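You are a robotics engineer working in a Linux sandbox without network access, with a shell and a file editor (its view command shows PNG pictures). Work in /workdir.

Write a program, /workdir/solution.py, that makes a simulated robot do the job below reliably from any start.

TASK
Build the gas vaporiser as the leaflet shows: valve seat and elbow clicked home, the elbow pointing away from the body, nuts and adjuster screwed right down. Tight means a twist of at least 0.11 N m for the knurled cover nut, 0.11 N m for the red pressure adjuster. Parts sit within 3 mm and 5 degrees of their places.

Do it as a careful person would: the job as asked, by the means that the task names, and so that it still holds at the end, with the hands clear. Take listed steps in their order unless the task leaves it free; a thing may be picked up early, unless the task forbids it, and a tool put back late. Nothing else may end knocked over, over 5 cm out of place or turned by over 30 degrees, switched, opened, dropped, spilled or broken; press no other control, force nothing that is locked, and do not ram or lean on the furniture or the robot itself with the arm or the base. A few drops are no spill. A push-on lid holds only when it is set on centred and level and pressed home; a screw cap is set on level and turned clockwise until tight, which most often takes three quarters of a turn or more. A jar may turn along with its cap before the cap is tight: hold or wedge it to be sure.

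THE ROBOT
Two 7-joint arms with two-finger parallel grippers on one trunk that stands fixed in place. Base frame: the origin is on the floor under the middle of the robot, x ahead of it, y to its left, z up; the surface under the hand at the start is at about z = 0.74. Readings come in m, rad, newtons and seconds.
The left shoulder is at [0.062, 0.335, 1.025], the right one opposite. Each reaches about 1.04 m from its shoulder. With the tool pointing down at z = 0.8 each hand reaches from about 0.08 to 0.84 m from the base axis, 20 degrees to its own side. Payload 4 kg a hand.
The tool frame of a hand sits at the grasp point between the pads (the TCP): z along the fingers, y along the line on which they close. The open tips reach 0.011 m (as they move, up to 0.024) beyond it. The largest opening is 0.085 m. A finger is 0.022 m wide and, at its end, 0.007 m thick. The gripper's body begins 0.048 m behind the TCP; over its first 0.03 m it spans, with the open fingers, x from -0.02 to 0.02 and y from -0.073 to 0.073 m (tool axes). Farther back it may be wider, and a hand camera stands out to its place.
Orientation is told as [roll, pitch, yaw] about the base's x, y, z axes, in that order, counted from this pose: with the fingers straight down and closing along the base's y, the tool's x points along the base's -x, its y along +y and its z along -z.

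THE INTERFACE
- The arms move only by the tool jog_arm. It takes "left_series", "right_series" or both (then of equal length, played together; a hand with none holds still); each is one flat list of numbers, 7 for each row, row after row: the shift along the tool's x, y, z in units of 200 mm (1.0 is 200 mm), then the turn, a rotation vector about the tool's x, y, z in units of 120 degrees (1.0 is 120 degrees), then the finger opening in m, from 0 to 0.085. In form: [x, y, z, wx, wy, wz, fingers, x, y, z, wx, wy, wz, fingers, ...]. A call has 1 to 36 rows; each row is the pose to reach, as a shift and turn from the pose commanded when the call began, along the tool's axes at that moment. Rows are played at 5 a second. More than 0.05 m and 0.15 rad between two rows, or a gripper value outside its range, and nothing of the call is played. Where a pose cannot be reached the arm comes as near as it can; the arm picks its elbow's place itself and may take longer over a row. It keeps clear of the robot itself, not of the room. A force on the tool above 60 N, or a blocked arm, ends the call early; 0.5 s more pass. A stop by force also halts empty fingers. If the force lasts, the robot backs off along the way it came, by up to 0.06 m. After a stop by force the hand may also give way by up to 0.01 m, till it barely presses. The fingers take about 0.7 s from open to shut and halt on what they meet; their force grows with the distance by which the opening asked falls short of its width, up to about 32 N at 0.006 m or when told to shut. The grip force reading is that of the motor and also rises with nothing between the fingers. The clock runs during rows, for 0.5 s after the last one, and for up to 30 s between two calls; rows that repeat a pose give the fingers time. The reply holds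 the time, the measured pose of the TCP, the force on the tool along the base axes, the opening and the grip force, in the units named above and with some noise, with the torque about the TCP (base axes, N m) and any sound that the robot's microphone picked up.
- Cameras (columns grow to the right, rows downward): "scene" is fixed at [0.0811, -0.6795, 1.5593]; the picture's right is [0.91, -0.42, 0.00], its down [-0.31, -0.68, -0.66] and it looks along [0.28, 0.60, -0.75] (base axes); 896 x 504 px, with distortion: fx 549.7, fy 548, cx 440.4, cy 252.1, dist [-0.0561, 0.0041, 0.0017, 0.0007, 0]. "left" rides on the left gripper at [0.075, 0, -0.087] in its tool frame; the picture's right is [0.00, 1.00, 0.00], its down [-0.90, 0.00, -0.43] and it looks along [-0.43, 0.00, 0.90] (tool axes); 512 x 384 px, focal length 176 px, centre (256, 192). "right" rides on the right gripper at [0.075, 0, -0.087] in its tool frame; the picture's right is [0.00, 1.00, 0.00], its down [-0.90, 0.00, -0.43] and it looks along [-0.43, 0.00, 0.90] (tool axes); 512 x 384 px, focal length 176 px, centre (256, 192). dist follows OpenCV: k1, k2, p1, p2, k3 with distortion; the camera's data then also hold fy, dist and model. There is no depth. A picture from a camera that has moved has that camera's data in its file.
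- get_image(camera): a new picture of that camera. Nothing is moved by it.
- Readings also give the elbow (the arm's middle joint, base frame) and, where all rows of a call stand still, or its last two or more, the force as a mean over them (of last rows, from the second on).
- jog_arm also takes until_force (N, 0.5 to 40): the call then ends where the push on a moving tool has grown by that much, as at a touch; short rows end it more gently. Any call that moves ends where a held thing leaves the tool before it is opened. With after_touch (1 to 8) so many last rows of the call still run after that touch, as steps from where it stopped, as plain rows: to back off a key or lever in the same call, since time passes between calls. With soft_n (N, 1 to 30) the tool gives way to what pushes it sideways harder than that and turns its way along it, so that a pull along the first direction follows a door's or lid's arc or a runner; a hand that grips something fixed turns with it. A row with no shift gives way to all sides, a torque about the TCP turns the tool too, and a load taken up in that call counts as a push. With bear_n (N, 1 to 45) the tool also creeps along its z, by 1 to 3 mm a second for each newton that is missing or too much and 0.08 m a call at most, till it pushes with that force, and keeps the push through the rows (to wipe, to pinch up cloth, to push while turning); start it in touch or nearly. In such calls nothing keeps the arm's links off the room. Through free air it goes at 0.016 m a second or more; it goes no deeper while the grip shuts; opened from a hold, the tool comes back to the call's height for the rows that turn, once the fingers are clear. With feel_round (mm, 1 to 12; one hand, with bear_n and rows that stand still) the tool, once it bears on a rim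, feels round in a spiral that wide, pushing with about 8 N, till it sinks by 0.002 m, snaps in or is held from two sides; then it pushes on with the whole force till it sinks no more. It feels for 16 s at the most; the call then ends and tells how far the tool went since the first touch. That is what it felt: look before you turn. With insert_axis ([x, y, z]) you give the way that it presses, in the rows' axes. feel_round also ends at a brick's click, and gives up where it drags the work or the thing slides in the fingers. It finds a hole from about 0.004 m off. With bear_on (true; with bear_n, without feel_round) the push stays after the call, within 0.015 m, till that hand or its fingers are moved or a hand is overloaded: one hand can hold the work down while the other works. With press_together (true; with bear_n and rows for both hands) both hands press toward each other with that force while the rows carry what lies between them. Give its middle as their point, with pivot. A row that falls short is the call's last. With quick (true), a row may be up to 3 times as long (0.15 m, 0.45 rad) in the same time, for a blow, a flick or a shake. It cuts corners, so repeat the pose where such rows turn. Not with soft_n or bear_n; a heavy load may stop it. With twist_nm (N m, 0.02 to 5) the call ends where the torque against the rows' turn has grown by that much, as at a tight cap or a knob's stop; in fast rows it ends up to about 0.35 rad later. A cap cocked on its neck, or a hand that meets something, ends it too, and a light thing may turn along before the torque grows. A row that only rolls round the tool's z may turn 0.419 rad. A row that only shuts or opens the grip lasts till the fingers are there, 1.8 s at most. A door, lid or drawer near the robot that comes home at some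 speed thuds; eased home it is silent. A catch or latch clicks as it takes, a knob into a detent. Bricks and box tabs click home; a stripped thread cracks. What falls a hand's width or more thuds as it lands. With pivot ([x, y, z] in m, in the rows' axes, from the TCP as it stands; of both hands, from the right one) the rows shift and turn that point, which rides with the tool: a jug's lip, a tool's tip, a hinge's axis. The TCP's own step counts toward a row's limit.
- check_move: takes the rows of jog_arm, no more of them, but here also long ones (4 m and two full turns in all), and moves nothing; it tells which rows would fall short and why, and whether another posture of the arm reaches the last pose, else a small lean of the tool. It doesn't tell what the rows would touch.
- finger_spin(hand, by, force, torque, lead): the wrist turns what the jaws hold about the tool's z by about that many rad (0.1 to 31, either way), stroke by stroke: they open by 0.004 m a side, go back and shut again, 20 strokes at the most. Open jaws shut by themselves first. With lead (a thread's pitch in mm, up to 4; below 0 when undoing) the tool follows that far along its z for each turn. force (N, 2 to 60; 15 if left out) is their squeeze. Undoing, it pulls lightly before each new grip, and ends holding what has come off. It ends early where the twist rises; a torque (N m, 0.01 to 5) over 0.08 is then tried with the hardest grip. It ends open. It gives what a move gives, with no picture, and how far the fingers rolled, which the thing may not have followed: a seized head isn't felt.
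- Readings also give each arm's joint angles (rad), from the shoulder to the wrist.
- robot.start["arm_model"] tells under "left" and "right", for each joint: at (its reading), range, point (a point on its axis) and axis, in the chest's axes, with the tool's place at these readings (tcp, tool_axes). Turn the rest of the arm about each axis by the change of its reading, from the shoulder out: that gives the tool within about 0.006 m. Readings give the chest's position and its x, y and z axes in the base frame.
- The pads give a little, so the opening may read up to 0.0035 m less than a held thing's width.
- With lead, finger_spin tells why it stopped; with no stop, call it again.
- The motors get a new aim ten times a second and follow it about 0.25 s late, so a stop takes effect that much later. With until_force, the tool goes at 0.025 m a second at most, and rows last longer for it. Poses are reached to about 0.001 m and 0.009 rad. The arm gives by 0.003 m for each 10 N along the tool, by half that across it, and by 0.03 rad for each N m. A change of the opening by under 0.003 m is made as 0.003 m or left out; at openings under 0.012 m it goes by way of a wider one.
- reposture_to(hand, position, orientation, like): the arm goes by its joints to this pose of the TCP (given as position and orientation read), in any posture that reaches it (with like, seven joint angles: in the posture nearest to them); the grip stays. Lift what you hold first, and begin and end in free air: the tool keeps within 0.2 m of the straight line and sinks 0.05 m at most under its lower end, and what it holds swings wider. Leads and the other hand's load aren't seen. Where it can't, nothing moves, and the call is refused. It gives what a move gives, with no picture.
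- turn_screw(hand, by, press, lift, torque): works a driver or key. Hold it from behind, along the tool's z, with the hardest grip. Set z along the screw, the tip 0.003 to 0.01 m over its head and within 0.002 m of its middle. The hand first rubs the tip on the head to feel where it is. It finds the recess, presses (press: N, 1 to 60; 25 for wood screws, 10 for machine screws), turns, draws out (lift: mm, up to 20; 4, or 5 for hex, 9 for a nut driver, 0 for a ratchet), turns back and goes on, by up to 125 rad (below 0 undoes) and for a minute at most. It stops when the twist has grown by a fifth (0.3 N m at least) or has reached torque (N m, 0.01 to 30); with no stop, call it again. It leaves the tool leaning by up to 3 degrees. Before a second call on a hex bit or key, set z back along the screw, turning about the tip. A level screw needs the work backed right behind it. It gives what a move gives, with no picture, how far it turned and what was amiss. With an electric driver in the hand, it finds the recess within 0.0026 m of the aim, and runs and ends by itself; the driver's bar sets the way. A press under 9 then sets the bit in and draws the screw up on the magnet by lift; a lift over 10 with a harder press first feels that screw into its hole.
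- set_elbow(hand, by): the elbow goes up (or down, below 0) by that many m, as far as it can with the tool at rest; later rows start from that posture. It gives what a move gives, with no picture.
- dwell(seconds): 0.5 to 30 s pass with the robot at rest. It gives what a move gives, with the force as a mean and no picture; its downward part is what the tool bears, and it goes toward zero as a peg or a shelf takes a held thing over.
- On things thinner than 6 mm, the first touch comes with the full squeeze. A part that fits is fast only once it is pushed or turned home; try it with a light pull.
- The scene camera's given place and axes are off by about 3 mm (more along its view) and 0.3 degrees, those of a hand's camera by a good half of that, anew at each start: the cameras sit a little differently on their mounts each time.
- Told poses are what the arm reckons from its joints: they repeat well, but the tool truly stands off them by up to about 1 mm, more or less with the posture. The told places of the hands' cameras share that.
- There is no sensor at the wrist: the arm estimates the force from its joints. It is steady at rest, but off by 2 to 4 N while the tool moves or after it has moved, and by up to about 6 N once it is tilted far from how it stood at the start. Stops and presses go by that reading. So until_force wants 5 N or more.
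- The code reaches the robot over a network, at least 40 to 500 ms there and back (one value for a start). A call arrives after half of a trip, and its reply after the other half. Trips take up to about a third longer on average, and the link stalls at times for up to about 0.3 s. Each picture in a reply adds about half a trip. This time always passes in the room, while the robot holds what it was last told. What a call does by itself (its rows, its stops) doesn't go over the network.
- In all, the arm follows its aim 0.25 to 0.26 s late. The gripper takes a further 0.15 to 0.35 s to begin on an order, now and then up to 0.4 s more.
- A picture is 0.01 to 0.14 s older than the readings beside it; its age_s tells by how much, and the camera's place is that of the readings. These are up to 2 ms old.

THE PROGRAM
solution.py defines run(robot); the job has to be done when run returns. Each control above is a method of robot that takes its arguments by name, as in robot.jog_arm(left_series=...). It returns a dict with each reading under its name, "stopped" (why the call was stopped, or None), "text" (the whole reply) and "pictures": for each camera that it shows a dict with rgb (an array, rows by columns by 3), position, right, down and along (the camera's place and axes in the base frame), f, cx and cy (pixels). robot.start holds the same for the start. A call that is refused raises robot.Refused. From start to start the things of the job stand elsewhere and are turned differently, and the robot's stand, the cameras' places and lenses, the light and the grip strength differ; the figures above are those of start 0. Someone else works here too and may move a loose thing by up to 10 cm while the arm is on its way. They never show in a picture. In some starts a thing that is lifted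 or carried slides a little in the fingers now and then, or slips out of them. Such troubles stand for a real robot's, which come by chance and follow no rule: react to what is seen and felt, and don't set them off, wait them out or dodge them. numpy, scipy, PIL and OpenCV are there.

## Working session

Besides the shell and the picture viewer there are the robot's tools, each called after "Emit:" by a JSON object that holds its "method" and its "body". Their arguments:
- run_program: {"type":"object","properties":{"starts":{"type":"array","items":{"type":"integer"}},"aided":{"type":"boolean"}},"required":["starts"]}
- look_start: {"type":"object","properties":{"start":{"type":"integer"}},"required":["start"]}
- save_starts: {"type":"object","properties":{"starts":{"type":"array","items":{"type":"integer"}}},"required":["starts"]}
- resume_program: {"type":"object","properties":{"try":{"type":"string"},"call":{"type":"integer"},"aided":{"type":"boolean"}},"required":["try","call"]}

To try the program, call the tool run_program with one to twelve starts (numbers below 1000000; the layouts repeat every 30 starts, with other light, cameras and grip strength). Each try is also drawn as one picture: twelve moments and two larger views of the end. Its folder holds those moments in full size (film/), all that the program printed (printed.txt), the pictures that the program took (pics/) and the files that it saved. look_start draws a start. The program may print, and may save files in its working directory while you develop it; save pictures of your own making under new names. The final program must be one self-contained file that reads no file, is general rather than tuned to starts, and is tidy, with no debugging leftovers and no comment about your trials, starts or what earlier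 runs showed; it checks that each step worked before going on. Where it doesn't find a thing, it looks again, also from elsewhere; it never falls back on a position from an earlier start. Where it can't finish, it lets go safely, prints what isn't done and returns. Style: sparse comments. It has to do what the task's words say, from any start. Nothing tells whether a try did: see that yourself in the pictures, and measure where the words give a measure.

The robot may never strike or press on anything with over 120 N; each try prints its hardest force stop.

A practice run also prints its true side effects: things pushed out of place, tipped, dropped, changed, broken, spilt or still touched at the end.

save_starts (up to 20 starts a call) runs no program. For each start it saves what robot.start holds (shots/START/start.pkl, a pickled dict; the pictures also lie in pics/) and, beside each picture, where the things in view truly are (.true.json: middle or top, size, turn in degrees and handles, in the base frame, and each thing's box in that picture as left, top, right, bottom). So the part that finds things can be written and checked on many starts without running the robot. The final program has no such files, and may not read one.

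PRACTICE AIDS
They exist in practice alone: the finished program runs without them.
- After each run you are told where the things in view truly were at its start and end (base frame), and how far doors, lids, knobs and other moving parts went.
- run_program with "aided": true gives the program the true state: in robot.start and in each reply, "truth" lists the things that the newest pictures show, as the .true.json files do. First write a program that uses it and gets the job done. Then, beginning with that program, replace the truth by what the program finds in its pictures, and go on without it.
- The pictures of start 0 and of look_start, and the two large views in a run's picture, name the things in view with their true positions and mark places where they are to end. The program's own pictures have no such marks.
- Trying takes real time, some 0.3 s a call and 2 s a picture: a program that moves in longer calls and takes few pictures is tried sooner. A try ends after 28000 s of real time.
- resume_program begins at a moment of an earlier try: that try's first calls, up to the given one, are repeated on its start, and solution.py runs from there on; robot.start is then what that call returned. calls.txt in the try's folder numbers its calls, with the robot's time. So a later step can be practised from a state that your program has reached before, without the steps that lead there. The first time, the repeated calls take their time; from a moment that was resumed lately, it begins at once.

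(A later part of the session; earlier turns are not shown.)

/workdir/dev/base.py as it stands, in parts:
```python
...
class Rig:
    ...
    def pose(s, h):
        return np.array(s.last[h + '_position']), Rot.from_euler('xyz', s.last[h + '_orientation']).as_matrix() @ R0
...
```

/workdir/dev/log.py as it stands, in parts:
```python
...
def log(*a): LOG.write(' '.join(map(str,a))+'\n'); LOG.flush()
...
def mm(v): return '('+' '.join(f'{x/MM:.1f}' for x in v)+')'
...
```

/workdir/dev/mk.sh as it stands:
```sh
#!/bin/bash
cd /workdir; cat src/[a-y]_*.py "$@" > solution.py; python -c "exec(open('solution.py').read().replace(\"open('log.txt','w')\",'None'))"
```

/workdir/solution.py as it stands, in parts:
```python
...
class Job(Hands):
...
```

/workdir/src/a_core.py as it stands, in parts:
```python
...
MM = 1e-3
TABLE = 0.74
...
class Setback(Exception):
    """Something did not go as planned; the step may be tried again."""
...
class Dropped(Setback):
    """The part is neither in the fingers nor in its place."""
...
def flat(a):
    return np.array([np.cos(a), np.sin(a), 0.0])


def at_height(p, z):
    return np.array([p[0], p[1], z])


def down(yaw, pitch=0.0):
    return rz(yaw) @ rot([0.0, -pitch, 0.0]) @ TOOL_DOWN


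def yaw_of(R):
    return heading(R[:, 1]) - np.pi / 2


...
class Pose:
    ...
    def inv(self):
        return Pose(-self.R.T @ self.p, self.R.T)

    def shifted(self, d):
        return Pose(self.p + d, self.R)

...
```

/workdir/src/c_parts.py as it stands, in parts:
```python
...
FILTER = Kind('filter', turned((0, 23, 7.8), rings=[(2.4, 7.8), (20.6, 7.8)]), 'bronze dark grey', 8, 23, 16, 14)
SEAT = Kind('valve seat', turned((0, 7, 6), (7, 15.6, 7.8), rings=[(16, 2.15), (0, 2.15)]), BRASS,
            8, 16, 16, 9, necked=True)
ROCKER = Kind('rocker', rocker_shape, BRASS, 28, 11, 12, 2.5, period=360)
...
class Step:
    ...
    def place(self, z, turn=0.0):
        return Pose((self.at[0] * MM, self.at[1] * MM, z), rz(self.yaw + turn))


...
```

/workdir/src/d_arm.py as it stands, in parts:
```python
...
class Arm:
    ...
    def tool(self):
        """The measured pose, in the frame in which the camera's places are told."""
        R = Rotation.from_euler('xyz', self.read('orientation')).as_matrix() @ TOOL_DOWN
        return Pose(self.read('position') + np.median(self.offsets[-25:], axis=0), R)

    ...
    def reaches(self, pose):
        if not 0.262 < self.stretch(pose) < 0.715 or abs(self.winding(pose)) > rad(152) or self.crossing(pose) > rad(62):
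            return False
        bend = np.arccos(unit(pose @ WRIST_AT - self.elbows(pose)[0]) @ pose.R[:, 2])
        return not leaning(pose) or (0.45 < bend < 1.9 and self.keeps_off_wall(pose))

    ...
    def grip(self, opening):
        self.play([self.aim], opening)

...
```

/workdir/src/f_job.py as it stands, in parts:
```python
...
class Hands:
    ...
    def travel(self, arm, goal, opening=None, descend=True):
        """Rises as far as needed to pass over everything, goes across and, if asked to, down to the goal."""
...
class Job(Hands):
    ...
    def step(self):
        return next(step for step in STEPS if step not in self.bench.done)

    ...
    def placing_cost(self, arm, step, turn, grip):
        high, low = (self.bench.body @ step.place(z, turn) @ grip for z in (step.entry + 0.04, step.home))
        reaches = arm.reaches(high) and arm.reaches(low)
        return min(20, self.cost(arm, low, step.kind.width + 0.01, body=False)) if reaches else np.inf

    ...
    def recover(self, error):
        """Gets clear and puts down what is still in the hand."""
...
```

```bash
cd /workdir; cat > dev/x_cham.py <<'EOF'
# forced drops into the open chamber
import time as _time
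_T0=_time.time()
_insert=Job.insert; rng=np.random.default_rng(); N={}
COUNT={FILTER:0,SEAT:0,ROCKER:4} if rng.uniform()<0.4 else {FILTER:1,SEAT:4,ROCKER:0}
class Stop(Exception): pass
def insert(j,arm,step):
    b=j.bench
    if N.get(step,0)<COUNT.get(step.kind,0) and _time.time()-_T0<1500:
        N[step]=N.get(step,0)+1
        turn=min(step.turns,key=lambda turn:j.placing_cost(arm,step,turn,arm.hold.pose.inv()))
        yaw=yaw_of((b.body@step.place(0,turn)@arm.hold.pose.inv()).R)
        for _ in range(200):
            p=b.body.p+0.045*np.sqrt(rng.uniform(0.15,1))*flat(rng.uniform(0,6.3))
            goal=Pose(at_height(p,TABLE+0.103),down(yaw+rng.uniform(-0.7,0.7)))
            goal=goal.shifted(at_height(goal.p-goal@arm.hold.pose.p,0))
            if arm.reaches(goal): break
        j.travel(arm,goal,descend=False); arm.hold,h=None,arm.hold; arm.grip(h.width+0.02); arm.grip(0); arm.hold=h
        log('NOTE forced drop at',mm(b.body.inv()@p),'real',int(_time.time()-_T0))
        raise Dropped('forced',arm.tool.p)
    return _insert(j,arm,step)
Job.insert=insert
def attempt(j,action):
    error=None; n=0
    while n<14:
        if len(j.bench.done)>=3 or _time.time()-_T0>2100:
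            log('NOTE stop',len(j.bench.done),'real',int(_time.time()-_T0)); raise Setback('stop')
        try:
            if error and j.active: j.recover(error)
            return action()
        except Setback as s:
            log('Trying again:',s); error=s; n=0 if str(s)=='forced' else n+1
    raise error
Job.attempt=attempt
_rs=Job.recover_stray
def rs(j,*a):
    if _time.time()-_T0>2100: raise Setback('time')
    return _rs(j,*a)
Job.recover_stray=rs
_drag=Job.drag
def drag(j,thing):
    r=_drag(j,thing); log('NOTE drag',r); return r
Job.drag=drag
_bg=Job.best_grip
def bg(j,thing):
    r=_bg(j,thing); log(f'NOTE grip cost {r[0]:.1f} gap {r[1]/MM:.1f} open {r[4]/MM:.1f} at',mm(j.bench.body.inv()@r[3].p),'z',np.round(j.bench.body.R.T@r[3].R[:,2],2),'y',np.round(j.bench.body.R.T@r[3].R[:,1],2)); return r
Job.best_grip=bg
EOF
sed -n 55,95p dev/log.py | cut -c1-220; bash dev/mk.sh dev/log.py dev/x_cham.py
```

```text
    setattr(cls,name,g)
def desc(t):
    u=tr(t.kind,t.p)
    return f"{t.kind.name} {t.posture} {t.p[:2].round(3)} s{t.score:.2f} v{t.view.n}"+(f" err{mm(t.p[:2]-u['centre'][:2])} tilt{u['tilt']}" if u else '')
def begin(j): step=j.step; DEV['tag']=step.kind.name.replace(' ','_'); log(f"== {j.reading['time']} {step.kind.name}")
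def strayed(b,r,c,pics,kind,around,place):
    DEV['strays']=DEV.get('strays',[])+[dict(views=[p.view.n for p in pics],kind=kind.name,around=around,place=(place.p,place.R),things=[(t.kind.name,t.posture,t.p,t.pose.p,t.pose.R,t.score) for t in b.things])]; pickle.
    u=tr(kind,r.p if r else around)
    log('  NOTE stray',kind.name,f'v{pics[0].view.n}',r and f"s{r.score:.2f} at{mm(b.body.inv()@(r.pose@(0,0,kind.height/2)))} tilt{np.degrees(np.arccos(r.pose.R[2,2])):.0f}",u and f"truth{mm(b.body.inv()@np.array(u['cen
hook(Bench,'find_stray',None,strayed)
hook(Hands,'retrieve',lambda j,*a:log('  NOTE retrieve'))
hook(Job,'install',begin)
hook(Hands,'pull_body',lambda j,*a:log('  NOTE pull_body'));hook(Hands,'unwind',lambda j,*a:log('  NOTE unwind'))
hook(Hands,'survey',None,lambda j,r,c:log('survey',j.reading['time'],j.bench.body and (j.bench.body.p[:2].round(3),round(np.degrees(j.bench.body.yaw))),j.bench.leaflet and (j.bench.leaflet[0].p[:2].round(3),round(j.bench
hook(Hands,'calibrate',None,lambda j,r,c,a:log('cal',a.name,mm(a.mount[:3]),np.degrees(a.mount[3:]).round(2),round(DEV['fit'][1],2),mm(j.bench.body.p[:2])))
hook(Hands,'inspect',None,lambda j,r,c,a,t,*x:log('  inspect',a.name,desc(r) if isinstance(r,Thing) else f'{r} v{DEV["n"]} for {desc(t)}'))
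hook(Hands,'in_hand',None,lambda j,r,c,a,v:log(f"    hand v{v.n} {mm(a.hold.pose.p)} d{r if isinstance(r,Exception) else mm(r)}"))
hook(Hands,'fit_body',lambda j,v,*a:j.bench.body,lambda j,r,c,v,*a:log(f"    body v{v.n} d{mm(DEV['fit'][0].p-c.p)} {np.degrees(DEV['fit'][0].yaw-c.yaw):.1f} s{DEV['fit'][1]:.2f}"))
hook(Hands,'relocate',lambda j,*a:log('  relocate'))
hook(Hands,'turn_up',lambda j,*a:log('  turn_up'))
hook(Hands,'upside_down',None,lambda j,r,c,*a:log('  upside_down',r))
hook(Job,'fell_in',None,lambda j,r,c,*a:log('  NOTE fell_in',r))
hook(Job,'regrip',lambda j,*a:log('  regrip'))
hook(Hands,'set_down',lambda j,*a:log('  set_down'))
def felt(a,r,c,*x,**k):
    if a.hold and a.tool.p[2]>TABLE+0.035 and norm(a.tool.p[:2]-a.job.bench.body.p[:2])<0.1 and (r is not False or len(x)<2 and k): log('    foot',mm(a.job.bench.body.inv()@(a.tool@a.hold.pose.p)),r)
hook(Arm,'feel',None,felt); hook(Arm,'bear',None,felt)
def sat(j,r,c,a,step):
    place=j.bench.body@step.place(step.rest); u=tr(step.kind,place.p)
    log(f"  sits {r} v{DEV['n']} d{mm(DEV['fit'][0].p[:2]-place.p[:2])} {np.degrees(wrap(DEV['fit'][0].yaw-place.yaw)):.1f} s{DEV['fit'][1]:.2f}",u and f"truth {mm((j.bench.body.inv()@np.array(u['centre']))[:2])} foot {(
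hook(Job,'sits',None,sat)
_init=Hands.__init__
def init(self,robot): _init(self,robot); DEV['job']=self
Hands.__init__=init
_run=run
def run(robot):
    t=time.time()
    try: _run(Spy(robot))
    except Exception: log(traceback.format_exc())
    log('END',DEV['job'].reading['time'],'done',len(DEV['job'].bench.done),'real',round(time.time()-t))
hook(Job,'misalignment',None,lambda j,r,c,*a:log('  NOTE mis',r if isinstance(r,Exception) or r is None else round(np.degrees(r),1),round(DEV['fit'][1],2)))
```

Emit:
{"method": "run_program", "body": {"starts": [153,154,155,156,157,158,159,160,161,162,163,164], "aided": true}}

```text
start 153: the program ran to its end; ended at 666 s after 224 calls; force stops 0; side effects: none; picture: runs/037_start153/film.png
truly, at the start (base frame, m): vaporiser body middle [0.514, 0.04, 0.768], turned -92.0 degrees; bronze filter thimble middle [0.609, 0.237, 0.751], turned 152.0 degrees; valve rocker middle [0.659, 0.358, 0.745], turned 72.0 degrees; orange bossed diaphragm middle [0.342, 0.06, 0.749], turned -178.0 degrees; blue main spring middle [0.44, 0.311, 0.755], turned -2.0 degrees; nylon spring seat middle [0.355, 0.239, 0.747], turned -144.0 degrees; black tower cover middle [0.565, -0.167, 0.764], turned 140.0 degrees; brass valve seat middle [0.547, 0.228, 0.748], turned 89.0 degrees; knurled cover nut middle [0.447, -0.095, 0.746], turned 35.0 degrees; knurled cover nut middle [0.348, -0.141, 0.746], turned -16.0 degrees; knurled cover nut middle [0.291, -0.178, 0.746], turned 130.0 degrees; knurled cover nut middle [0.333, -0.266, 0.746], turned -84.0 degrees; red pressure adjuster middle [0.626, -0.007, 0.751], turned -5.0 degrees; green outlet elbow middle [0.468, -0.296, 0.751], turned -59.0 degrees;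 vaporiser leaflet middle [0.802, 0.061, 0.873], turned -84.0 degrees
truly, at the end (base frame, m): vaporiser body middle [0.513, 0.037, 0.768], turned -92.0 degrees; bronze filter thimble middle [0.529, 0.059, 0.758], turned -136.0 degrees; valve rocker middle [0.659, 0.358, 0.745], turned 72.0 degrees; orange bossed diaphragm middle [0.342, 0.06, 0.749], turned -178.0 degrees; blue main spring middle [0.44, 0.311, 0.755], turned -2.0 degrees; nylon spring seat middle [0.355, 0.239, 0.747], turned -144.0 degrees; black tower cover middle [0.565, -0.167, 0.764], turned 140.0 degrees; brass valve seat middle [0.547, 0.228, 0.748], turned 89.0 degrees; knurled cover nut middle [0.447, -0.095, 0.746], turned 35.0 degrees; knurled cover nut middle [0.348, -0.141, 0.746], turned -16.0 degrees; knurled cover nut middle [0.291, -0.178, 0.746], turned 130.0 degrees; knurled cover nut middle [0.333, -0.266, 0.746], turned -84.0 degrees; red pressure adjuster middle [0.626, -0.007, 0.751], turned -5.0 degrees; green outlet elbow middle [0.468, -0.296, 0.751], turned -59.0 degrees; length of timber middle [0.84, 0.52, 0.759], turned -86.0 degrees

start 154: the program ran to its end; ended at 623 s after 238 calls; force stops 0; side effects: none; picture: runs/037_start154/film.png
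truly, at the start (base frame, m): vaporiser body middle [0.519, 0.017, 0.768], turned -80.0 degrees; bronze filter thimble middle [0.333, 0.321, 0.751], turned 50.0 degrees; valve rocker middle [0.326, 0.218, 0.745], turned -39.0 degrees; orange bossed diaphragm middle [0.616, 0.333, 0.749], turned -86.0 degrees; blue main spring middle [0.336, -0.066, 0.755], turned 20.0 degrees; nylon spring seat middle [0.417, 0.251, 0.747], turned -12.0 degrees; black tower cover middle [0.52, -0.238, 0.764], turned -91.0 degrees; brass valve seat middle [0.536, 0.168, 0.748], turned -143.0 degrees; knurled cover nut middle [0.399, -0.065, 0.746], turned 55.0 degrees; knurled cover nut middle [0.332, -0.218, 0.746], turned 88.0 degrees; knurled cover nut middle [0.371, -0.142, 0.746], turned 106.0 degrees; knurled cover nut middle [0.419, -0.253, 0.746], turned -82.0 degrees; red pressure adjuster middle [0.64, -0.128, 0.751], turned 144.0 degrees; green outlet elbow middle [0.62, -0.307, 0.751], turned -66.0 degrees; vaporiser leaflet middle [0.801, -0.041, 0.873], turned -89.0 degrees
truly, at the end (base frame, m): vaporiser body middle [0.519, 0.017, 0.768], turned -80.0 degrees; bronze filter thimble middle [0.537, 0.009, 0.761], turned -13.0 degrees; valve rocker middle [0.519, 0.034, 0.761], turned -171.0 degrees; orange bossed diaphragm middle [0.616, 0.333, 0.749], turned -86.0 degrees; blue main spring middle [0.336, -0.066, 0.755], turned 20.0 degrees; nylon spring seat middle [0.417, 0.251, 0.747], turned -12.0 degrees; black tower cover middle [0.52, -0.238, 0.764], turned -91.0 degrees; brass valve seat middle [0.503, 0.044, 0.759], turned 138.0 degrees; knurled cover nut middle [0.399, -0.065, 0.746], turned 55.0 degrees; knurled cover nut middle [0.332, -0.218,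 0.746], turned 88.0 degrees; knurled cover nut middle [0.371, -0.142, 0.746], turned 106.0 degrees; knurled cover nut middle [0.419, -0.253, 0.746], turned -82.0 degrees; red pressure adjuster middle [0.64, -0.128, 0.751], turned 144.0 degrees; green outlet elbow middle [0.62, -0.307, 0.751], turned -66.0 degrees; length of timber middle [0.84, 0.47, 0.759], turned -86.0 degrees

start 155: the program ran to its end; ended at 649 s after 230 calls; force stops 0; side effects: none; picture: runs/037_start155/film.png
truly, at the start (base frame, m): vaporiser body middle [0.422, -0.019, 0.768], turned -84.0 degrees; bronze filter thimble middle [0.302, 0.428, 0.751], turned 145.0 degrees; valve rocker middle [0.491, 0.15, 0.745], turned -30.0 degrees; orange bossed diaphragm middle [0.333, 0.18, 0.749], turned -141.0 degrees; blue main spring middle [0.501, 0.243, 0.755], turned 158.0 degrees; nylon spring seat middle [0.542, 0.3, 0.747], turned 160.0 degrees; black tower cover middle [0.536, -0.209, 0.764], turned -78.0 degrees; brass valve seat middle [0.561, 0.155, 0.748], turned 90.0 degrees; knurled cover nut middle [0.289, -0.098, 0.746], turned -157.0 degrees; knurled cover nut middle [0.267, -0.184, 0.746], turned -115.0 degrees; knurled cover nut middle [0.335, -0.184, 0.746], turned -13.0 degrees; knurled cover nut middle [0.308, -0.249, 0.746], turned -67.0 degrees; red pressure adjuster middle [0.534, 0.031, 0.751], turned -118.0 degrees; green outlet elbow middle [0.418, -0.257, 0.751], turned 90.0 degrees; vaporiser leaflet middle [0.74, -0.047, 0.873], turned -96.0 degrees
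truly, at the end (base frame, m): vaporiser body middle [0.422, -0.019, 0.768], turned -84.0 degrees; bronze filter thimble middle [0.439, -0.027, 0.761], turned 29.0 degrees; valve rocker middle [0.491, 0.15, 0.745], turned -30.0 degrees; orange bossed diaphragm middle [0.333, 0.18, 0.749], turned -141.0 degrees; blue main spring middle [0.501, 0.243, 0.755], turned 158.0 degrees; nylon spring seat middle [0.542, 0.3, 0.747], turned 160.0 degrees; black tower cover middle [0.536, -0.209, 0.764], turned -78.0 degrees; brass valve seat middle [0.418, -0.037, 0.757], turned 125.0 degrees; knurled cover nut middle [0.289, -0.098, 0.746], turned -157.0 degrees; knurled cover nut middle [0.267, -0.184, 0.746], turned -115.0 degrees; knurled cover nut middle [0.335, -0.184, 0.746], turned -13.0 degrees; knurled cover nut middle [0.308, -0.249, 0.746], turned -67.0 degrees; red pressure adjuster middle [0.534, 0.031, 0.751], turned -118.0 degrees; green outlet elbow middle [0.418, -0.257, 0.751], turned 90.0 degrees; length of timber middle [0.79, 0.47, 0.759], turned -86.0 degrees

start 156: the program ran to its end; ended at 664 s after 281 calls; force stops 0; side effects: none; picture: runs/037_start156/film.png
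truly, at the start (base frame, m): vaporiser body middle [0.557, 0.157, 0.768], turned -84.0 degrees; bronze filter thimble middle [0.47, 0.549, 0.751], turned -140.0 degrees; valve rocker middle [0.495, 0.312, 0.745], turned -152.0 degrees; orange bossed diaphragm middle [0.355, 0.079, 0.749], turned 45.0 degrees; blue main spring middle [0.526, 0.385, 0.755], turned -80.0 degrees; nylon spring seat middle [0.354, 0.337, 0.747], turned 77.0 degrees; black tower cover middle [0.676, -0.169, 0.764], turned -82.0 degrees; brass valve seat middle [0.562, 0.305, 0.748], turned 54.0 degrees; knurled cover nut middle [0.572, -0.021, 0.746], turned -138.0 degrees; knurled cover nut middle [0.568, -0.094, 0.746], turned 16.0 degrees; knurled cover nut middle [0.477, -0.132, 0.746], turned -156.0 degrees; knurled cover nut middle [0.54, -0.212, 0.746], turned -48.0 degrees; red pressure adjuster middle [0.502, 0.048, 0.751], turned 97.0 degrees; green outlet elbow middle [0.599, -0.304, 0.751], turned 144.0 degrees; vaporiser leaflet middle [0.791, 0.153, 0.873], turned -97.0 degrees
truly, at the end (base frame, m): vaporiser body middle [0.556, 0.157, 0.768], turned -84.0 degrees; bronze filter thimble middle [0.573, 0.149, 0.761], turned 125.0 degrees; valve rocker middle [0.544, 0.165, 0.773], turned -84.0 degrees; orange bossed diaphragm middle [0.355, 0.079, 0.749], turned 45.0 degrees; blue main spring middle [0.526, 0.385, 0.755], turned -80.0 degrees; nylon spring seat middle [0.354, 0.337, 0.747], turned 77.0 degrees; black tower cover middle [0.676, -0.169, 0.764], turned -82.0 degrees; knurled cover nut middle [0.572, -0.021, 0.746], turned -138.0 degrees; knurled cover nut middle [0.568, -0.094, 0.746], turned 16.0 degrees; knurled cover nut middle [0.477, -0.132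, 0.746], turned -156.0 degrees; knurled cover nut middle [0.54, -0.212, 0.746], turned -48.0 degrees; red pressure adjuster middle [0.502, 0.048, 0.751], turned 97.0 degrees; green outlet elbow middle [0.599, -0.304, 0.751], turned 144.0 degrees

start 157: the program ran to its end; ended at 859 s after 358 calls; force stops 0; side effects: none; picture: runs/037_start157/film.png
truly, at the start (base frame, m): vaporiser body middle [0.473, 0.101, 0.768], turned -91.0 degrees; bronze filter thimble middle [0.47, 0.371, 0.751], turned -45.0 degrees; valve rocker middle [0.408, 0.53, 0.745], turned -141.0 degrees; orange bossed diaphragm middle [0.27, 0.083, 0.749], turned -96.0 degrees; blue main spring middle [0.562, 0.269, 0.755], turned -31.0 degrees; nylon spring seat middle [0.359, 0.265, 0.747], turned -28.0 degrees; black tower cover middle [0.521, -0.107, 0.764], turned 25.0 degrees; brass valve seat middle [0.503, 0.28, 0.748], turned 49.0 degrees; knurled cover nut middle [0.367, 0.002, 0.746], turned -37.0 degrees; knurled cover nut middle [0.334, -0.121, 0.746], turned 71.0 degrees; knurled cover nut middle [0.403, -0.199, 0.746], turned -32.0 degrees; knurled cover nut middle [0.485, -0.228, 0.746], turned -138.0 degrees; red pressure adjuster middle [0.561, 0.0, 0.751], turned 80.0 degrees; green outlet elbow middle [0.468, -0.327, 0.751], turned 4.0 degrees; vaporiser leaflet middle [0.737, -0.003, 0.873], turned -90.0 degrees
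truly, at the end (base frame, m): vaporiser body middle [0.473, 0.101, 0.768], turned -91.0 degrees; bronze filter thimble middle [0.489, 0.091, 0.761], turned 160.0 degrees; valve rocker middle [0.461, 0.11, 0.773], turned -90.0 degrees; orange bossed diaphragm middle [0.27, 0.083, 0.749], turned -96.0 degrees; blue main spring middle [0.562, 0.269, 0.755], turned -31.0 degrees; nylon spring seat middle [0.359, 0.265, 0.747], turned -28.0 degrees; black tower cover middle [0.521, -0.107, 0.764], turned 25.0 degrees; brass valve seat middle [0.462, 0.131, 0.759], turned 110.0 degrees; knurled cover nut middle [0.367, 0.002, 0.746], turned -37.0 degrees; knurled cover nut middle [0.334, -0.121, 0.746], turned 71.0 degrees; knurled cover nut middle [0.403, -0.199, 0.746], turned -32.0 degrees; knurled cover nut middle [0.485, -0.228, 0.746], turned -138.0 degrees; red pressure adjuster middle [0.561, 0.0, 0.751], turned 80.0 degrees; green outlet elbow middle [0.468, -0.327, 0.751], turned 4.0 degrees; length of timber middle [0.79, 0.57, 0.759], turned -86.0 degrees

start 158: the program ran to its end; ended at 703 s after 297 calls; force stops 0; side effects: none; picture: runs/037_start158/film.png
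truly, at the start (base frame, m): vaporiser body middle [0.567, -0.004, 0.768], turned -90.0 degrees; bronze filter thimble middle [0.554, 0.163, 0.751], turned 73.0 degrees; valve rocker middle [0.415, 0.33, 0.745], turned 68.0 degrees; orange bossed diaphragm middle [0.414, 0.166, 0.749], turned -111.0 degrees; blue main spring middle [0.654, 0.307, 0.755], turned 150.0 degrees; nylon spring seat middle [0.598, 0.202, 0.747], turned -67.0 degrees; black tower cover middle [0.602, -0.208, 0.764], turned -95.0 degrees; brass valve seat middle [0.663, 0.171, 0.748], turned -86.0 degrees; knurled cover nut middle [0.448, -0.097, 0.746], turned -99.0 degrees; knurled cover nut middle [0.372, -0.073, 0.746], turned 97.0 degrees; knurled cover nut middle [0.376, -0.221, 0.746], turned 74.0 degrees; knurled cover nut middle [0.495, -0.265, 0.746], turned -26.0 degrees; red pressure adjuster middle [0.647, 0.018, 0.751], turned 118.0 degrees; green outlet elbow middle [0.606, -0.372, 0.751], turned 0.0 degrees; vaporiser leaflet middle [0.815, 0.012, 0.873], turned -92.0 degrees
truly, at the end (base frame, m): vaporiser body middle [0.567, -0.004, 0.768], turned -90.0 degrees; bronze filter thimble middle [0.584, -0.014, 0.761], turned -103.0 degrees; valve rocker middle [0.555, 0.005, 0.773], turned -90.0 degrees; orange bossed diaphragm middle [0.414, 0.166, 0.749], turned -111.0 degrees; nylon spring seat middle [0.598, 0.202, 0.747], turned -67.0 degrees; black tower cover middle [0.602, -0.208, 0.764], turned -95.0 degrees; brass valve seat middle [0.555, 0.026, 0.759], turned 23.0 degrees; knurled cover nut middle [0.448, -0.097, 0.746], turned -99.0 degrees; knurled cover nut middle [0.372, -0.073, 0.746], turned 97.0 degrees; knurled cover nut middle [0.376, -0.221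, 0.746], turned 74.0 degrees; knurled cover nut middle [0.495, -0.265, 0.746], turned -26.0 degrees; red pressure adjuster middle [0.647, 0.018, 0.751], turned 118.0 degrees; green outlet elbow middle [0.606, -0.372, 0.751], turned 0.0 degrees

start 159: the program ran to its end; ended at 912 s after 423 calls; force stops 0; side effects: none; picture: runs/037_start159/film.png
truly, at the start (base frame, m): vaporiser body middle [0.467, 0.096, 0.768], turned -90.0 degrees; bronze filter thimble middle [0.5, 0.22, 0.751], turned 59.0 degrees; valve rocker middle [0.4, 0.31, 0.745], turned 109.0 degrees; orange bossed diaphragm middle [0.308, 0.153, 0.749], turned 95.0 degrees; blue main spring middle [0.498, 0.409, 0.755], turned 94.0 degrees; nylon spring seat middle [0.311, 0.42, 0.747], turned -65.0 degrees; black tower cover middle [0.52, -0.133, 0.764], turned 176.0 degrees; brass valve seat middle [0.596, 0.192, 0.748], turned -88.0 degrees; knurled cover nut middle [0.423, -0.065, 0.746], turned -141.0 degrees; knurled cover nut middle [0.375, -0.037, 0.746], turned 100.0 degrees; knurled cover nut middle [0.332, -0.155, 0.746], turned -66.0 degrees; knurled cover nut middle [0.379, -0.238, 0.746], turned 150.0 degrees; red pressure adjuster middle [0.583, 0.085, 0.751], turned -29.0 degrees; green outlet elbow middle [0.478, -0.291, 0.756], turned -40.0 degrees; vaporiser leaflet middle [0.72, 0.129, 0.873], turned -89.0 degrees
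truly, at the end (base frame, m): vaporiser body middle [0.467, 0.096, 0.768], turned -90.0 degrees; bronze filter thimble middle [0.483, 0.086, 0.761], turned 59.0 degrees; valve rocker middle [0.4, 0.31, 0.745], turned 109.0 degrees; orange bossed diaphragm middle [0.308, 0.153, 0.749], turned 95.0 degrees; blue main spring middle [0.498, 0.409, 0.755], turned 94.0 degrees; nylon spring seat middle [0.311, 0.42, 0.747], turned -65.0 degrees; black tower cover middle [0.52, -0.133, 0.764], turned 176.0 degrees; brass valve seat middle [0.455, 0.126, 0.759], turned -70.0 degrees; knurled cover nut middle [0.423, -0.065, 0.746], turned -141.0 degrees; knurled cover nut middle [0.375, -0.037, 0.746], turned 100.0 degrees; knurled cover nut middle [0.332, -0.155, 0.746], turned -66.0 degrees; knurled cover nut middle [0.379, -0.238, 0.746], turned 150.0 degrees; red pressure adjuster middle [0.583, 0.085, 0.751], turned -29.0 degrees; green outlet elbow middle [0.478, -0.291, 0.756], turned -40.0 degrees; length of timber middle [0.79, 0.57, 0.759], turned -86.0 degrees

start 160: the program ran to its end; ended at 728 s after 239 calls; force stops 0; side effects: none; picture: runs/037_start160/film.png
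truly, at the start (base frame, m): vaporiser body middle [0.567, 0.096, 0.768], turned -90.0 degrees; bronze filter thimble middle [0.709, 0.494, 0.751], turned 107.0 degrees; valve rocker middle [0.685, 0.156, 0.745], turned -101.0 degrees; orange bossed diaphragm middle [0.451, 0.274, 0.749], turned 148.0 degrees; blue main spring middle [0.588, 0.367, 0.755], turned 141.0 degrees; nylon spring seat middle [0.347, 0.268, 0.747], turned -11.0 degrees; black tower cover middle [0.723, -0.227, 0.764], turned 68.0 degrees; brass valve seat middle [0.672, 0.096, 0.748], turned -107.0 degrees; knurled cover nut middle [0.601, -0.031, 0.746], turned -163.0 degrees; knurled cover nut middle [0.379, 0.03, 0.746], turned 90.0 degrees; knurled cover nut middle [0.5, -0.167, 0.746], turned 6.0 degrees; knurled cover nut middle [0.372, -0.165, 0.746], turned -99.0 degrees; red pressure adjuster middle [0.681, 0.033, 0.751], turned -173.0 degrees; green outlet elbow middle [0.563, -0.282, 0.751], turned -71.0 degrees; vaporiser leaflet middle [0.834, 0.132, 0.873], turned -86.0 degrees
truly, at the end (base frame, m): vaporiser body middle [0.567, 0.096, 0.768], turned -90.0 degrees; bronze filter thimble middle [0.583, 0.086, 0.761], turned 21.0 degrees; valve rocker middle [0.542, 0.114, 0.763], turned 180.0 degrees; orange bossed diaphragm middle [0.451, 0.274, 0.749], turned 148.0 degrees; blue main spring middle [0.588, 0.367, 0.755], turned 141.0 degrees; nylon spring seat middle [0.347, 0.268, 0.747], turned -11.0 degrees; black tower cover middle [0.723, -0.227, 0.764], turned 68.0 degrees; brass valve seat middle [0.555, 0.126, 0.759], turned 115.0 degrees; knurled cover nut middle [0.601, -0.031, 0.746], turned -163.0 degrees; knurled cover nut middle [0.379, 0.03, 0.746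], turned 90.0 degrees; knurled cover nut middle [0.5, -0.167, 0.746], turned 6.0 degrees; knurled cover nut middle [0.372, -0.165, 0.746], turned -99.0 degrees; red pressure adjuster middle [0.681, 0.033, 0.751], turned -173.0 degrees; green outlet elbow middle [0.563, -0.282, 0.751], turned -71.0 degrees

start 161: the program ran to its end; ended at 614 s after 224 calls; force stops 0; side effects: none; picture: runs/037_start161/film.png
truly, at the start (base frame, m): vaporiser body middle [0.562, -0.03, 0.768], turned -59.0 degrees; bronze filter thimble middle [0.75, 0.204, 0.751], turned -177.0 degrees; valve rocker middle [0.462, 0.207, 0.745], turned -176.0 degrees; orange bossed diaphragm middle [0.754, 0.32, 0.749], turned 103.0 degrees; blue main spring middle [0.737, 0.01, 0.755], turned -166.0 degrees; nylon spring seat middle [0.628, 0.178, 0.747], turned -21.0 degrees; black tower cover middle [0.692, -0.354, 0.764], turned -127.0 degrees; brass valve seat middle [0.71, 0.125, 0.748], turned -151.0 degrees; knurled cover nut middle [0.423, -0.119, 0.746], turned 142.0 degrees; knurled cover nut middle [0.402, -0.171, 0.746], turned 107.0 degrees; knurled cover nut middle [0.457, -0.254, 0.746], turned -110.0 degrees; knurled cover nut middle [0.395, -0.261, 0.746], turned -64.0 degrees; red pressure adjuster middle [0.657, -0.209, 0.751], turned 106.0 degrees; green outlet elbow middle [0.451, -0.385, 0.751], turned -7.0 degrees
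truly, at the end (base frame, m): vaporiser body middle [0.564, -0.029, 0.768], turned -59.0 degrees; valve rocker middle [0.149, -0.118, 0.051], turned 148.0 degrees; orange bossed diaphragm middle [0.754, 0.32, 0.749], turned 103.0 degrees; blue main spring middle [0.737, 0.01, 0.755], turned -166.0 degrees; black tower cover middle [0.692, -0.354, 0.764], turned -127.0 degrees; knurled cover nut middle [0.423, -0.119, 0.746], turned 142.0 degrees; knurled cover nut middle [0.402, -0.171, 0.746], turned 107.0 degrees; knurled cover nut middle [0.395, -0.261, 0.746], turned -64.0 degrees; green outlet elbow middle [0.451, -0.385, 0.751], turned -7.0 degrees

start 162: the program ran to its end; ended at 816 s after 305 calls; force stops 0; side effects: none; picture: runs/037_start162/film.png
truly, at the start (base frame, m): vaporiser body middle [0.485, -0.053, 0.768], turned -85.0 degrees; bronze filter thimble middle [0.593, 0.018, 0.751], turned -56.0 degrees; valve rocker middle [0.309, 0.047, 0.745], turned -112.0 degrees; orange bossed diaphragm middle [0.569, 0.204, 0.749], turned 70.0 degrees; blue main spring middle [0.364, 0.085, 0.755], turned -175.0 degrees; nylon spring seat middle [0.401, 0.213, 0.747], turned 70.0 degrees; black tower cover middle [0.55, -0.256, 0.764], turned 133.0 degrees; brass valve seat middle [0.515, 0.075, 0.748], turned 47.0 degrees; knurled cover nut middle [0.36, -0.185, 0.746], turned 54.0 degrees; knurled cover nut middle [0.418, -0.192, 0.746], turned -8.0 degrees; knurled cover nut middle [0.394, -0.401, 0.746], turned -26.0 degrees; knurled cover nut middle [0.444, -0.386, 0.746], turned -9.0 degrees; red pressure adjuster middle [0.655, -0.106, 0.751], turned -53.0 degrees; green outlet elbow middle [0.428, -0.28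, 0.751], turned 78.0 degrees; vaporiser leaflet middle [0.796, -0.05, 0.873], turned -90.0 degrees
truly, at the end (base frame, m): vaporiser body middle [0.485, -0.052, 0.768], turned -85.0 degrees; bronze filter thimble middle [0.503, -0.06, 0.761], turned 171.0 degrees; valve rocker middle [0.309, 0.047, 0.745], turned -112.0 degrees; orange bossed diaphragm middle [0.569, 0.204, 0.749], turned 70.0 degrees; blue main spring middle [0.419, 0.067, 0.755], turned 177.0 degrees; nylon spring seat middle [0.401, 0.213, 0.747], turned 70.0 degrees; black tower cover middle [0.55, -0.256, 0.764], turned 133.0 degrees; brass valve seat middle [0.471, -0.023, 0.759], turned -59.0 degrees; knurled cover nut middle [0.36, -0.185, 0.746], turned 54.0 degrees; knurled cover nut middle [0.418, -0.192, 0.746], turned -8.0 degrees; knurled cover nut middle [0.394, -0.401, 0.746], turned -26.0 degrees; knurled cover nut middle [0.444, -0.386, 0.746], turned -9.0 degrees; red pressure adjuster middle [0.655, -0.106, 0.751], turned -53.0 degrees; green outlet elbow middle [0.428, -0.28, 0.751], turned 78.0 degrees; length of timber middle [0.84, 0.42, 0.759], turned -86.0 degrees

start 163: the program ran to its end; ended at 729 s after 227 calls; force stops 0; side effects: none; picture: runs/037_start163/film.png
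truly, at the start (base frame, m): vaporiser body middle [0.493, 0.05, 0.768], turned -89.0 degrees; bronze filter thimble middle [0.457, 0.209, 0.751], turned 139.0 degrees; valve rocker middle [0.333, 0.434, 0.745], turned -17.0 degrees; orange bossed diaphragm middle [0.653, 0.404, 0.749], turned -88.0 degrees; blue main spring middle [0.568, 0.232, 0.755], turned 32.0 degrees; nylon spring seat middle [0.308, 0.179, 0.747], turned 140.0 degrees; black tower cover middle [0.593, -0.196, 0.764], turned 93.0 degrees; brass valve seat middle [0.606, 0.166, 0.748], turned 39.0 degrees; knurled cover nut middle [0.334, 0.032, 0.746], turned 21.0 degrees; knurled cover nut middle [0.359, -0.113, 0.746], turned -67.0 degrees; knurled cover nut middle [0.456, -0.083, 0.746], turned 125.0 degrees; knurled cover nut middle [0.483, -0.203, 0.746], turned -131.0 degrees; red pressure adjuster middle [0.637, 0.102, 0.751], turned -59.0 degrees; green outlet elbow middle [0.591, -0.316, 0.751], turned 125.0 degrees; length of timber middle [0.84, 0.52, 0.759], turned -86.0 degrees; vaporiser leaflet middle [0.792, 0.026, 0.873], turned -95.0 degrees
truly, at the end (base frame, m): vaporiser body middle [0.493, 0.05, 0.768], turned -89.0 degrees; bronze filter thimble middle [0.509, 0.043, 0.765], turned 160.0 degrees; valve rocker middle [0.333, 0.434, 0.745], turned -17.0 degrees; orange bossed diaphragm middle [0.653, 0.404, 0.749], turned -88.0 degrees; blue main spring middle [0.568, 0.232, 0.755], turned 32.0 degrees; nylon spring seat middle [0.308, 0.179, 0.747], turned 140.0 degrees; black tower cover middle [0.593, -0.196, 0.764], turned 93.0 degrees; brass valve seat middle [0.511, 0.066, 0.757], turned -93.0 degrees; knurled cover nut middle [0.334, 0.032, 0.746], turned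 21.0 degrees; knurled cover nut middle [0.359, -0.113, 0.746], turned -67.0 degrees; knurled cover nut middle [0.456, -0.083, 0.746], turned 125.0 degrees; knurled cover nut middle [0.483, -0.203, 0.746], turned -131.0 degrees; red pressure adjuster middle [0.637, 0.102, 0.751], turned -59.0 degrees; green outlet elbow middle [0.591, -0.316, 0.751], turned 125.0 degrees; length of timber middle [0.84, 0.52, 0.759], turned -86.0 degrees

start 164: the program ran to its end; ended at 611 s after 232 calls; force stops 0; side effects: none; picture: runs/037_start164/film.png
truly, at the start (base frame, m): vaporiser body middle [0.455, 0.05, 0.768], turned -96.0 degrees; bronze filter thimble middle [0.705, 0.185, 0.751], turned -25.0 degrees; valve rocker middle [0.283, 0.172, 0.745], turned -105.0 degrees; orange bossed diaphragm middle [0.478, 0.258, 0.749], turned 169.0 degrees; blue main spring middle [0.345, 0.077, 0.755], turned -86.0 degrees; nylon spring seat middle [0.319, 0.335, 0.747], turned 135.0 degrees; black tower cover middle [0.487, -0.265, 0.764], turned -92.0 degrees; brass valve seat middle [0.567, 0.074, 0.748], turned 99.0 degrees; knurled cover nut middle [0.284, -0.007, 0.746], turned -163.0 degrees; knurled cover nut middle [0.327, -0.207, 0.746], turned 137.0 degrees; knurled cover nut middle [0.292, -0.326, 0.746], turned -105.0 degrees; knurled cover nut middle [0.37, -0.371, 0.746], turned 59.0 degrees; red pressure adjuster middle [0.552, -0.092, 0.751], turned 79.0 degrees; green outlet elbow middle [0.478, -0.418, 0.751], turned -11.0 degrees; vaporiser leaflet middle [0.754, -0.069, 0.873], turned -96.0 degrees
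truly, at the end (base frame, m): vaporiser body middle [0.455, 0.047, 0.768], turned -94.0 degrees; bronze filter thimble middle [0.47, 0.035, 0.762], turned 7.0 degrees; valve rocker middle [0.47, 0.067, 0.761], turned -61.0 degrees; orange bossed diaphragm middle [0.478, 0.258, 0.749], turned 169.0 degrees; blue main spring middle [0.345, 0.077, 0.755], turned -86.0 degrees; black tower cover middle [0.487, -0.265, 0.764], turned -92.0 degrees; brass valve seat middle [0.445, 0.078, 0.759], turned 20.0 degrees; knurled cover nut middle [0.284, -0.007, 0.746], turned -163.0 degrees; knurled cover nut middle [0.327, -0.207, 0.746], turned 137.0 degrees; knurled cover nut middle [0.292, -0.326, 0.746], turned -105.0 degrees; knurled cover nut middle [0.37, -0.371, 0.746], turned 59.0 degrees; red pressure adjuster middle [0.552, -0.092, 0.751], turned 79.0 degrees; green outlet elbow middle [0.478, -0.418, 0.751], turned -11.0 degrees; length of timber middle [0.79, 0.47, 0.759], turned -86.0 degrees
```

```bash
cd /workdir; sed -i 's/036\*/037*/' /tmp/ev.py; python /tmp/ev.py; for r in runs/037*; do echo $r $(grep -c 'forced drop' $r/log.txt) $(grep 'NOTE drag' $r/log.txt | awk '{print $3}' | tr '\n' ' ') $(grep -E 'NOTE stop|END' $r/log.txt | tail -2 | tr '\n' ' '); done
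```

```text
153 
   DROP [lter [-25,24,18] r35 t90 v18] Trying again: there was no roo [lter [-16,29,18] r34 t90 v22] blk Trying again: there was no roo miss x x [lter [-12,28,18] r31 t90 v41] miss [lter [-9,32,18] r33 t90 v45] Trying again: there was no roo x blk Trying again: there was no roo [lter [-14,25,18] r28 t90 v60] miss [lter [-17,27,18] r32 t90 v64] x x
154 
   DROP [cker [24,15,30] r28 t140 v28] OK 
   DROP [cker [-12,15,21] r19 t103 v40] Trying again: there was no roo blk Trying again: there was no roo
155 
   DROP [lter [6,-26,21] r27 t0 v18] OK 
   DROP [seat [31,7,17] r32 t90 v32] Trying again: there was no roo blk Trying again: there was no roo blk Trying again: there was no roo [seat [25,4,17] r25 t90 v52] blk Trying again: there was no roo blk Trying again: there was no roo
156 
   DROP [cker [-6,-20,23] r21 t160 v28] Trying again: there was no roo OK 
   DROP [cker [-21,0,40] r21 t64 v44] Trying again: there was no roo [cker [2,-2,25] r3 t95 v48] x
157 
   DROP [lter [18,-25,21] r31 t0 v18] OK 
   DROP [seat [-20,-4,26] r20 t0 v31] OK 
   DROP [seat [9,-25,18] r27 t0 v40] OK 
   DROP [seat [21,-19,17] r29 t90 v49] OK
158 
   DROP [lter [30,11,18] r32 t90 v18] Trying again: there was no roo OK 
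   DROP [seat [16,-23,17] r28 t90 v39] OK 
   DROP [seat [-7,-28,18] r29 t0 v50] OK
159 
   DROP [lter [-4,-36,21] r36 t0 v27] OK 
   DROP [seat [-9,-34,17] r35 t90 v40] x [seat [-12,-31,17] r34 t90 v44] x x Trying again: there was no roo [seat [-7,-34,17] r34 t90 v55] OK
160 
   DROP [cker [5,25,40] r26 t14 v28] Trying again: there was no roo [cker [2,24,39] r24 t13 v32] OK 
   DROP [cker [-14,-11,22] r18 t112 v40] Trying again: there was no roo none
161 
   DROP [cker [15,0,15] r15 t0 v32] Trying again: there was no roo OK
162 
   DROP [lter [-31,-2,25] r31 t102 v18] OK 
   DROP [seat [-15,-33,17] r36 t90 v33] Trying again: there was no roo blk Trying again: there was no roo blk Trying again: there was no roo [seat [-9,-30,17] r32 t90 v53] OK
163 
   DROP 
   DROP [seat [-2,-37,18] r37 t0 v22] OK 
   DROP [seat [-12,29,17] r32 t90 v31] Trying again: there was no roo blk blk Trying again: there was no roo blk Trying again: there was no roo blk Trying again: there was no roo blk
164 
   DROP [cker [24,6,42] r24 t21 v30] Trying again: there was no roo OK 
   DROP [cker [-18,25,21] r31 t62 v42] blk blk blk blk Trying again: there was no roo
runs/037_start153 1 True True True True True False NOTE stop 0 real 2123 END 666.2 done 0 real 2126
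runs/037_start154 2 True True NOTE stop 2 real 2212 END 622.6 done 2 real 2214
runs/037_start155 2 True True True True True NOTE stop 1 real 2112 END 648.9 done 1 real 2115
runs/037_start156 2 True True NOTE stop 3 real 1846 END 663.5 done 3 real 1848
runs/037_start157 4 NOTE stop 3 real 2266 END 859.1 done 3 real 2268
runs/037_start158 3 True NOTE stop 3 real 1836 END 702.9 done 3 real 1839
runs/037_start159 2 True NOTE stop 2 real 2205 END 912.1 done 2 real 2208
runs/037_start160 2 True True NOTE stop 2 real 2210 END 727.6 done 2 real 2214
runs/037_start161 1 True NOTE stop 2 real 2195 END 613.9 done 2 real 2197
runs/037_start162 2 True True True NOTE stop 2 real 2238 END 816.0 done 2 real 2240
runs/037_start163 3 True False True True True NOTE stop 1 real 2192 END 728.7 done 1 real 2195
runs/037_start164 2 True False False False False True NOTE stop 2 real 2115 END 611.2 done 2 real 2117
```

```bash
cd /workdir; sed -n '/forced drop/,$p' runs/037_start161/log.txt | cut -c1-170 | head -60; echo; sed -n '/forced drop/,$p' runs/037_start155/log.txt | grep -v '^    ' | cut -c1-170 | sed -n 8,60p
```

```text
NOTE forced drop at (28.3 1.9 0.0) real 611
  NOTE fell_in False
Trying again: forced
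== 220.2 rocker
    body v32 d(0.5 1.4 0.3) 0.1 s0.89
  NOTE stray rocker v32 s0.90 at(13.6 0.7 15.0) tilt6 truth(14.7 -0.5 15.0) tilt0
  NOTE retrieve
NOTE grip cost 7.2 gap -0.5 open 20.4 at (26.2 -1.6 35.6) z [ 0.24  0.13 -0.96] y [ 0.01 -0.99 -0.14]
NOTE drag True
Trying again: there was no room round the rocker
== 279.6 rocker
    body v36 d(0.7 0.2 0.3) 0.1 s0.86
  NOTE stray rocker v36 s0.87 at(16.7 -0.3 13.3) tilt3 truth(17.3 -0.6 15.0) tilt0
  NOTE retrieve
NOTE grip cost 8.5 gap -0.2 open 16.5 at (30.6 0.5 35.2) z [ 0.  0. -1.] y [-0.02 -1.    0.  ]
    body v39 d(0.8 -1.0 0.3) -1.0 s0.71
  set_down
      339.9 jog_arm   heard: thud / stopped in row 5 (left hand): the held thing left the tool; the commanded pose is now the measured one | 
Trying again: the rocker slipped out of the fingers
      341.0 jog_arm   heard: thud | 
== 341.0 rocker
    body v41 d(0.6 -1.1 0.3) -0.7 s0.85
  NOTE stray rocker v41 None truth(-130.7 -389.9 -689.0) tilt178
Trying again: time
NOTE stop 2 real 2195
Not done: rocker, diaphragm, spring, spring seat, cover, nut, nut, nut, nut, adjuster, elbow (stop)
END 613.9 done 2 real 2197

  set_down
  inspect right filter upright [ 0.525 -0.05 ] s0.79 v23 err(-0.3 0.1) tilt0
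  sits True v28 d(-0.1 -0.8) 0.0 s0.82 truth (13.9 27.9) foot 10 tilt 0 yaw 114
== 192.0 valve seat
  inspect left valve seat upright [0.561 0.156] s0.75 v29 err(-0.3 0.6) tilt0
NOTE forced drop at (16.6 21.7 0.0) real 537
  NOTE fell_in False
Trying again: forced
== 217.5 valve seat
  NOTE stray valve seat v32 s0.71 at(29.8 7.5 16.5) tilt90 truth(30.8 7.0 17.0) tilt90
  NOTE retrieve
NOTE grip cost 13.7 gap -2.3 open 24.4 at (27.8 3.3 43.9) z [ 0.21  0.18 -0.96] y [ 0.19 -0.97 -0.14]
NOTE drag True
Trying again: there was no room round the valve seat
== 261.5 valve seat
  NOTE stray valve seat v36 s0.75 at(29.6 7.8 18.1) tilt92 truth(29.8 8.2 17.0) tilt90
  NOTE retrieve
NOTE grip cost 13.1 gap -1.8 open 23.9 at (30.0 3.8 46.4) z [-0.28  0.03 -0.96] y [ 0.38 -0.92 -0.14]
Trying again: a finger came down on something
== 296.2 valve seat
  NOTE stray valve seat v40 s0.70 at(29.5 7.2 17.7) tilt88 truth(29.6 7.0 17.0) tilt90
  NOTE retrieve
NOTE grip cost 14.7 gap -2.7 open 27.8 at (20.8 -4.8 42.1) z [ 0.1   0.26 -0.96] y [ 0.65 -0.75 -0.14]
NOTE drag True
Trying again: there was no room round the valve seat
== 352.7 valve seat
  NOTE stray valve seat v44 s0.73 at(29.1 7.2 18.0) tilt87 truth(29.8 7.3 17.0) tilt90
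  NOTE retrieve
NOTE grip cost 13.9 gap -2.2 open 25.4 at (20.6 -4.4 42.7) z [ 0.14  0.2  -0.97] y [ 0.81 -0.58  0.  ]
Trying again: a finger came down on something
== 398.8 valve seat
  NOTE stray valve seat v48 s0.70 at(29.3 7.3 18.0) tilt82 truth(29.6 7.5 17.0) tilt90
  NOTE retrieve
NOTE grip cost 15.5 gap -1.7 open 24.2 at (29.8 3.3 46.3) z [-0.28  0.03 -0.96] y [ 0.37 -0.92 -0.14]
NOTE drag True
Trying again: there was no room round the valve seat
== 452.0 valve seat
  NOTE stray valve seat v52 s0.73 at(24.5 3.9 16.6) tilt86 truth(24.7 3.6 17.0) tilt90
  NOTE retrieve
NOTE grip cost 9.6 gap -0.8 open 27.5 at (23.4 0.9 39.2) z [ 0.05  0.13 -0.99] y [0.35 0.93 0.14]
Trying again: a finger came down on something
== 496.1 valve seat
  NOTE stray valve seat v56 s0.72 at(23.5 3.6 17.7) tilt91 truth(23.7 3.8 17.0) tilt90
  NOTE retrieve
NOTE grip cost 10.3 gap -1.9 open 25.4 at (20.9 6.7 40.7) z [ 0.  0. -1.] y [0.77 0.63 0.  ]
NOTE drag True
Trying again: there was no room round the valve seat
== 552.7 valve seat
  NOTE stray valve seat v60 s0.73 at(21.8 6.4 18.9) tilt85 truth(23.7 6.0 17.0) tilt75
  NOTE retrieve
NOTE grip cost 9.6 gap -1.2 open 20.1 at (22.2 1.6 38.7) z [ 0.11  0.09 -0.99] y [0.77 0.63 0.14]
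Trying again: a finger came down on something
== 593.0 valve seat
```

```bash
cd /workdir; cat src/a_core.py | sed -n 1,111p; cat dev/tr.sh
```

```text
"""Builds the gas vaporiser in the order of its leaflet."""
import copy
import re
from itertools import product

import cv2
import numpy as np
from scipy import ndimage
from scipy.spatial.transform import Rotation

MM = 1e-3
TABLE = 0.74
EX, EY, EZ = np.eye(3)
TOOL_DOWN = np.diag([-1.0, 1.0, -1.0])
CAMERA_AT = np.array([0.075, 0.0, -0.087])
CAMERA_AXES = Rotation.from_euler('zy', [90, -25.5], degrees=True).as_matrix()
WRIST_AT = np.array([0.0, 0.0, -0.3095])
UPPER_ARM, FOREARM = 0.421, 0.314
WALL = 0.6  # the arm's joints stay on the near side of this y
rad = np.radians
norm = np.linalg.norm


class Setback(Exception):
    """Something did not go as planned; the step may be tried again."""


class Blocked(Setback):
    """The hand met something on a way that should have been free."""


class Stalled(Setback):
    """The arm does not get to a pose from the posture it is in."""


class Dropped(Setback):
    """The part is neither in the fingers nor in its place."""

    def __init__(self, text, where):
        super().__init__(text)
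        self.where = at_height(where, TABLE)


def rot(v):
    return cv2.Rodrigues(np.asarray(v, float))[0]


def rotvec(R):
    return Rotation.from_matrix(R).as_rotvec()


def rz(a):
    return rot([0.0, 0.0, a])


def wrap(a):
    return (a + np.pi) % (2 * np.pi) - np.pi


def unit(v):
    return v / norm(v)


def heading(v):
    return np.arctan2(v[1], v[0])


def flat(a):
    return np.array([np.cos(a), np.sin(a), 0.0])


def at_height(p, z):
    return np.array([p[0], p[1], z])


def down(yaw, pitch=0.0):
    return rz(yaw) @ rot([0.0, -pitch, 0.0]) @ TOOL_DOWN


def yaw_of(R):
    return heading(R[:, 1]) - np.pi / 2


def tip_reach(width):
    """How far the finger tips stand beyond the TCP at this opening."""
    return np.sqrt(0.0575 ** 2 - (width / 2 - 0.0055) ** 2) - 0.0334


class Pose:
    def __init__(self, p, R=None):
        self.p = np.array(p, float)
        self.R = np.eye(3) if R is None else np.array(R, float)

    def __matmul__(self, other):
        if isinstance(other, Pose):
            return Pose(self.p + self.R @ other.p, self.R @ other.R)
        return np.asarray(other, float) @ self.R.T + self.p

    def inv(self):
        return Pose(-self.R.T @ self.p, self.R.T)

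    def shifted(self, d):
        return Pose(self.p + d, self.R)

    @property
    def yaw(self):
        return heading(self.R[:, 0])


def pivoted(point, R):
    return Pose(point - R @ point, R)
#!/bin/bash
# trace lines of a run between two times
awk -v a=$2 -v b=$3 '$2>=a && $2<=b' /workdir/runs/$1*/trace.txt | sed -E 's/ q\[[^]]*\]//; s/; the commanded pose is now the measured one//; s/the force on the tool changed by as much as was asked/touch/; s/jog_arm //; s/\{\} //; s/, /,/g' | cut -c1-${4:-200}
```

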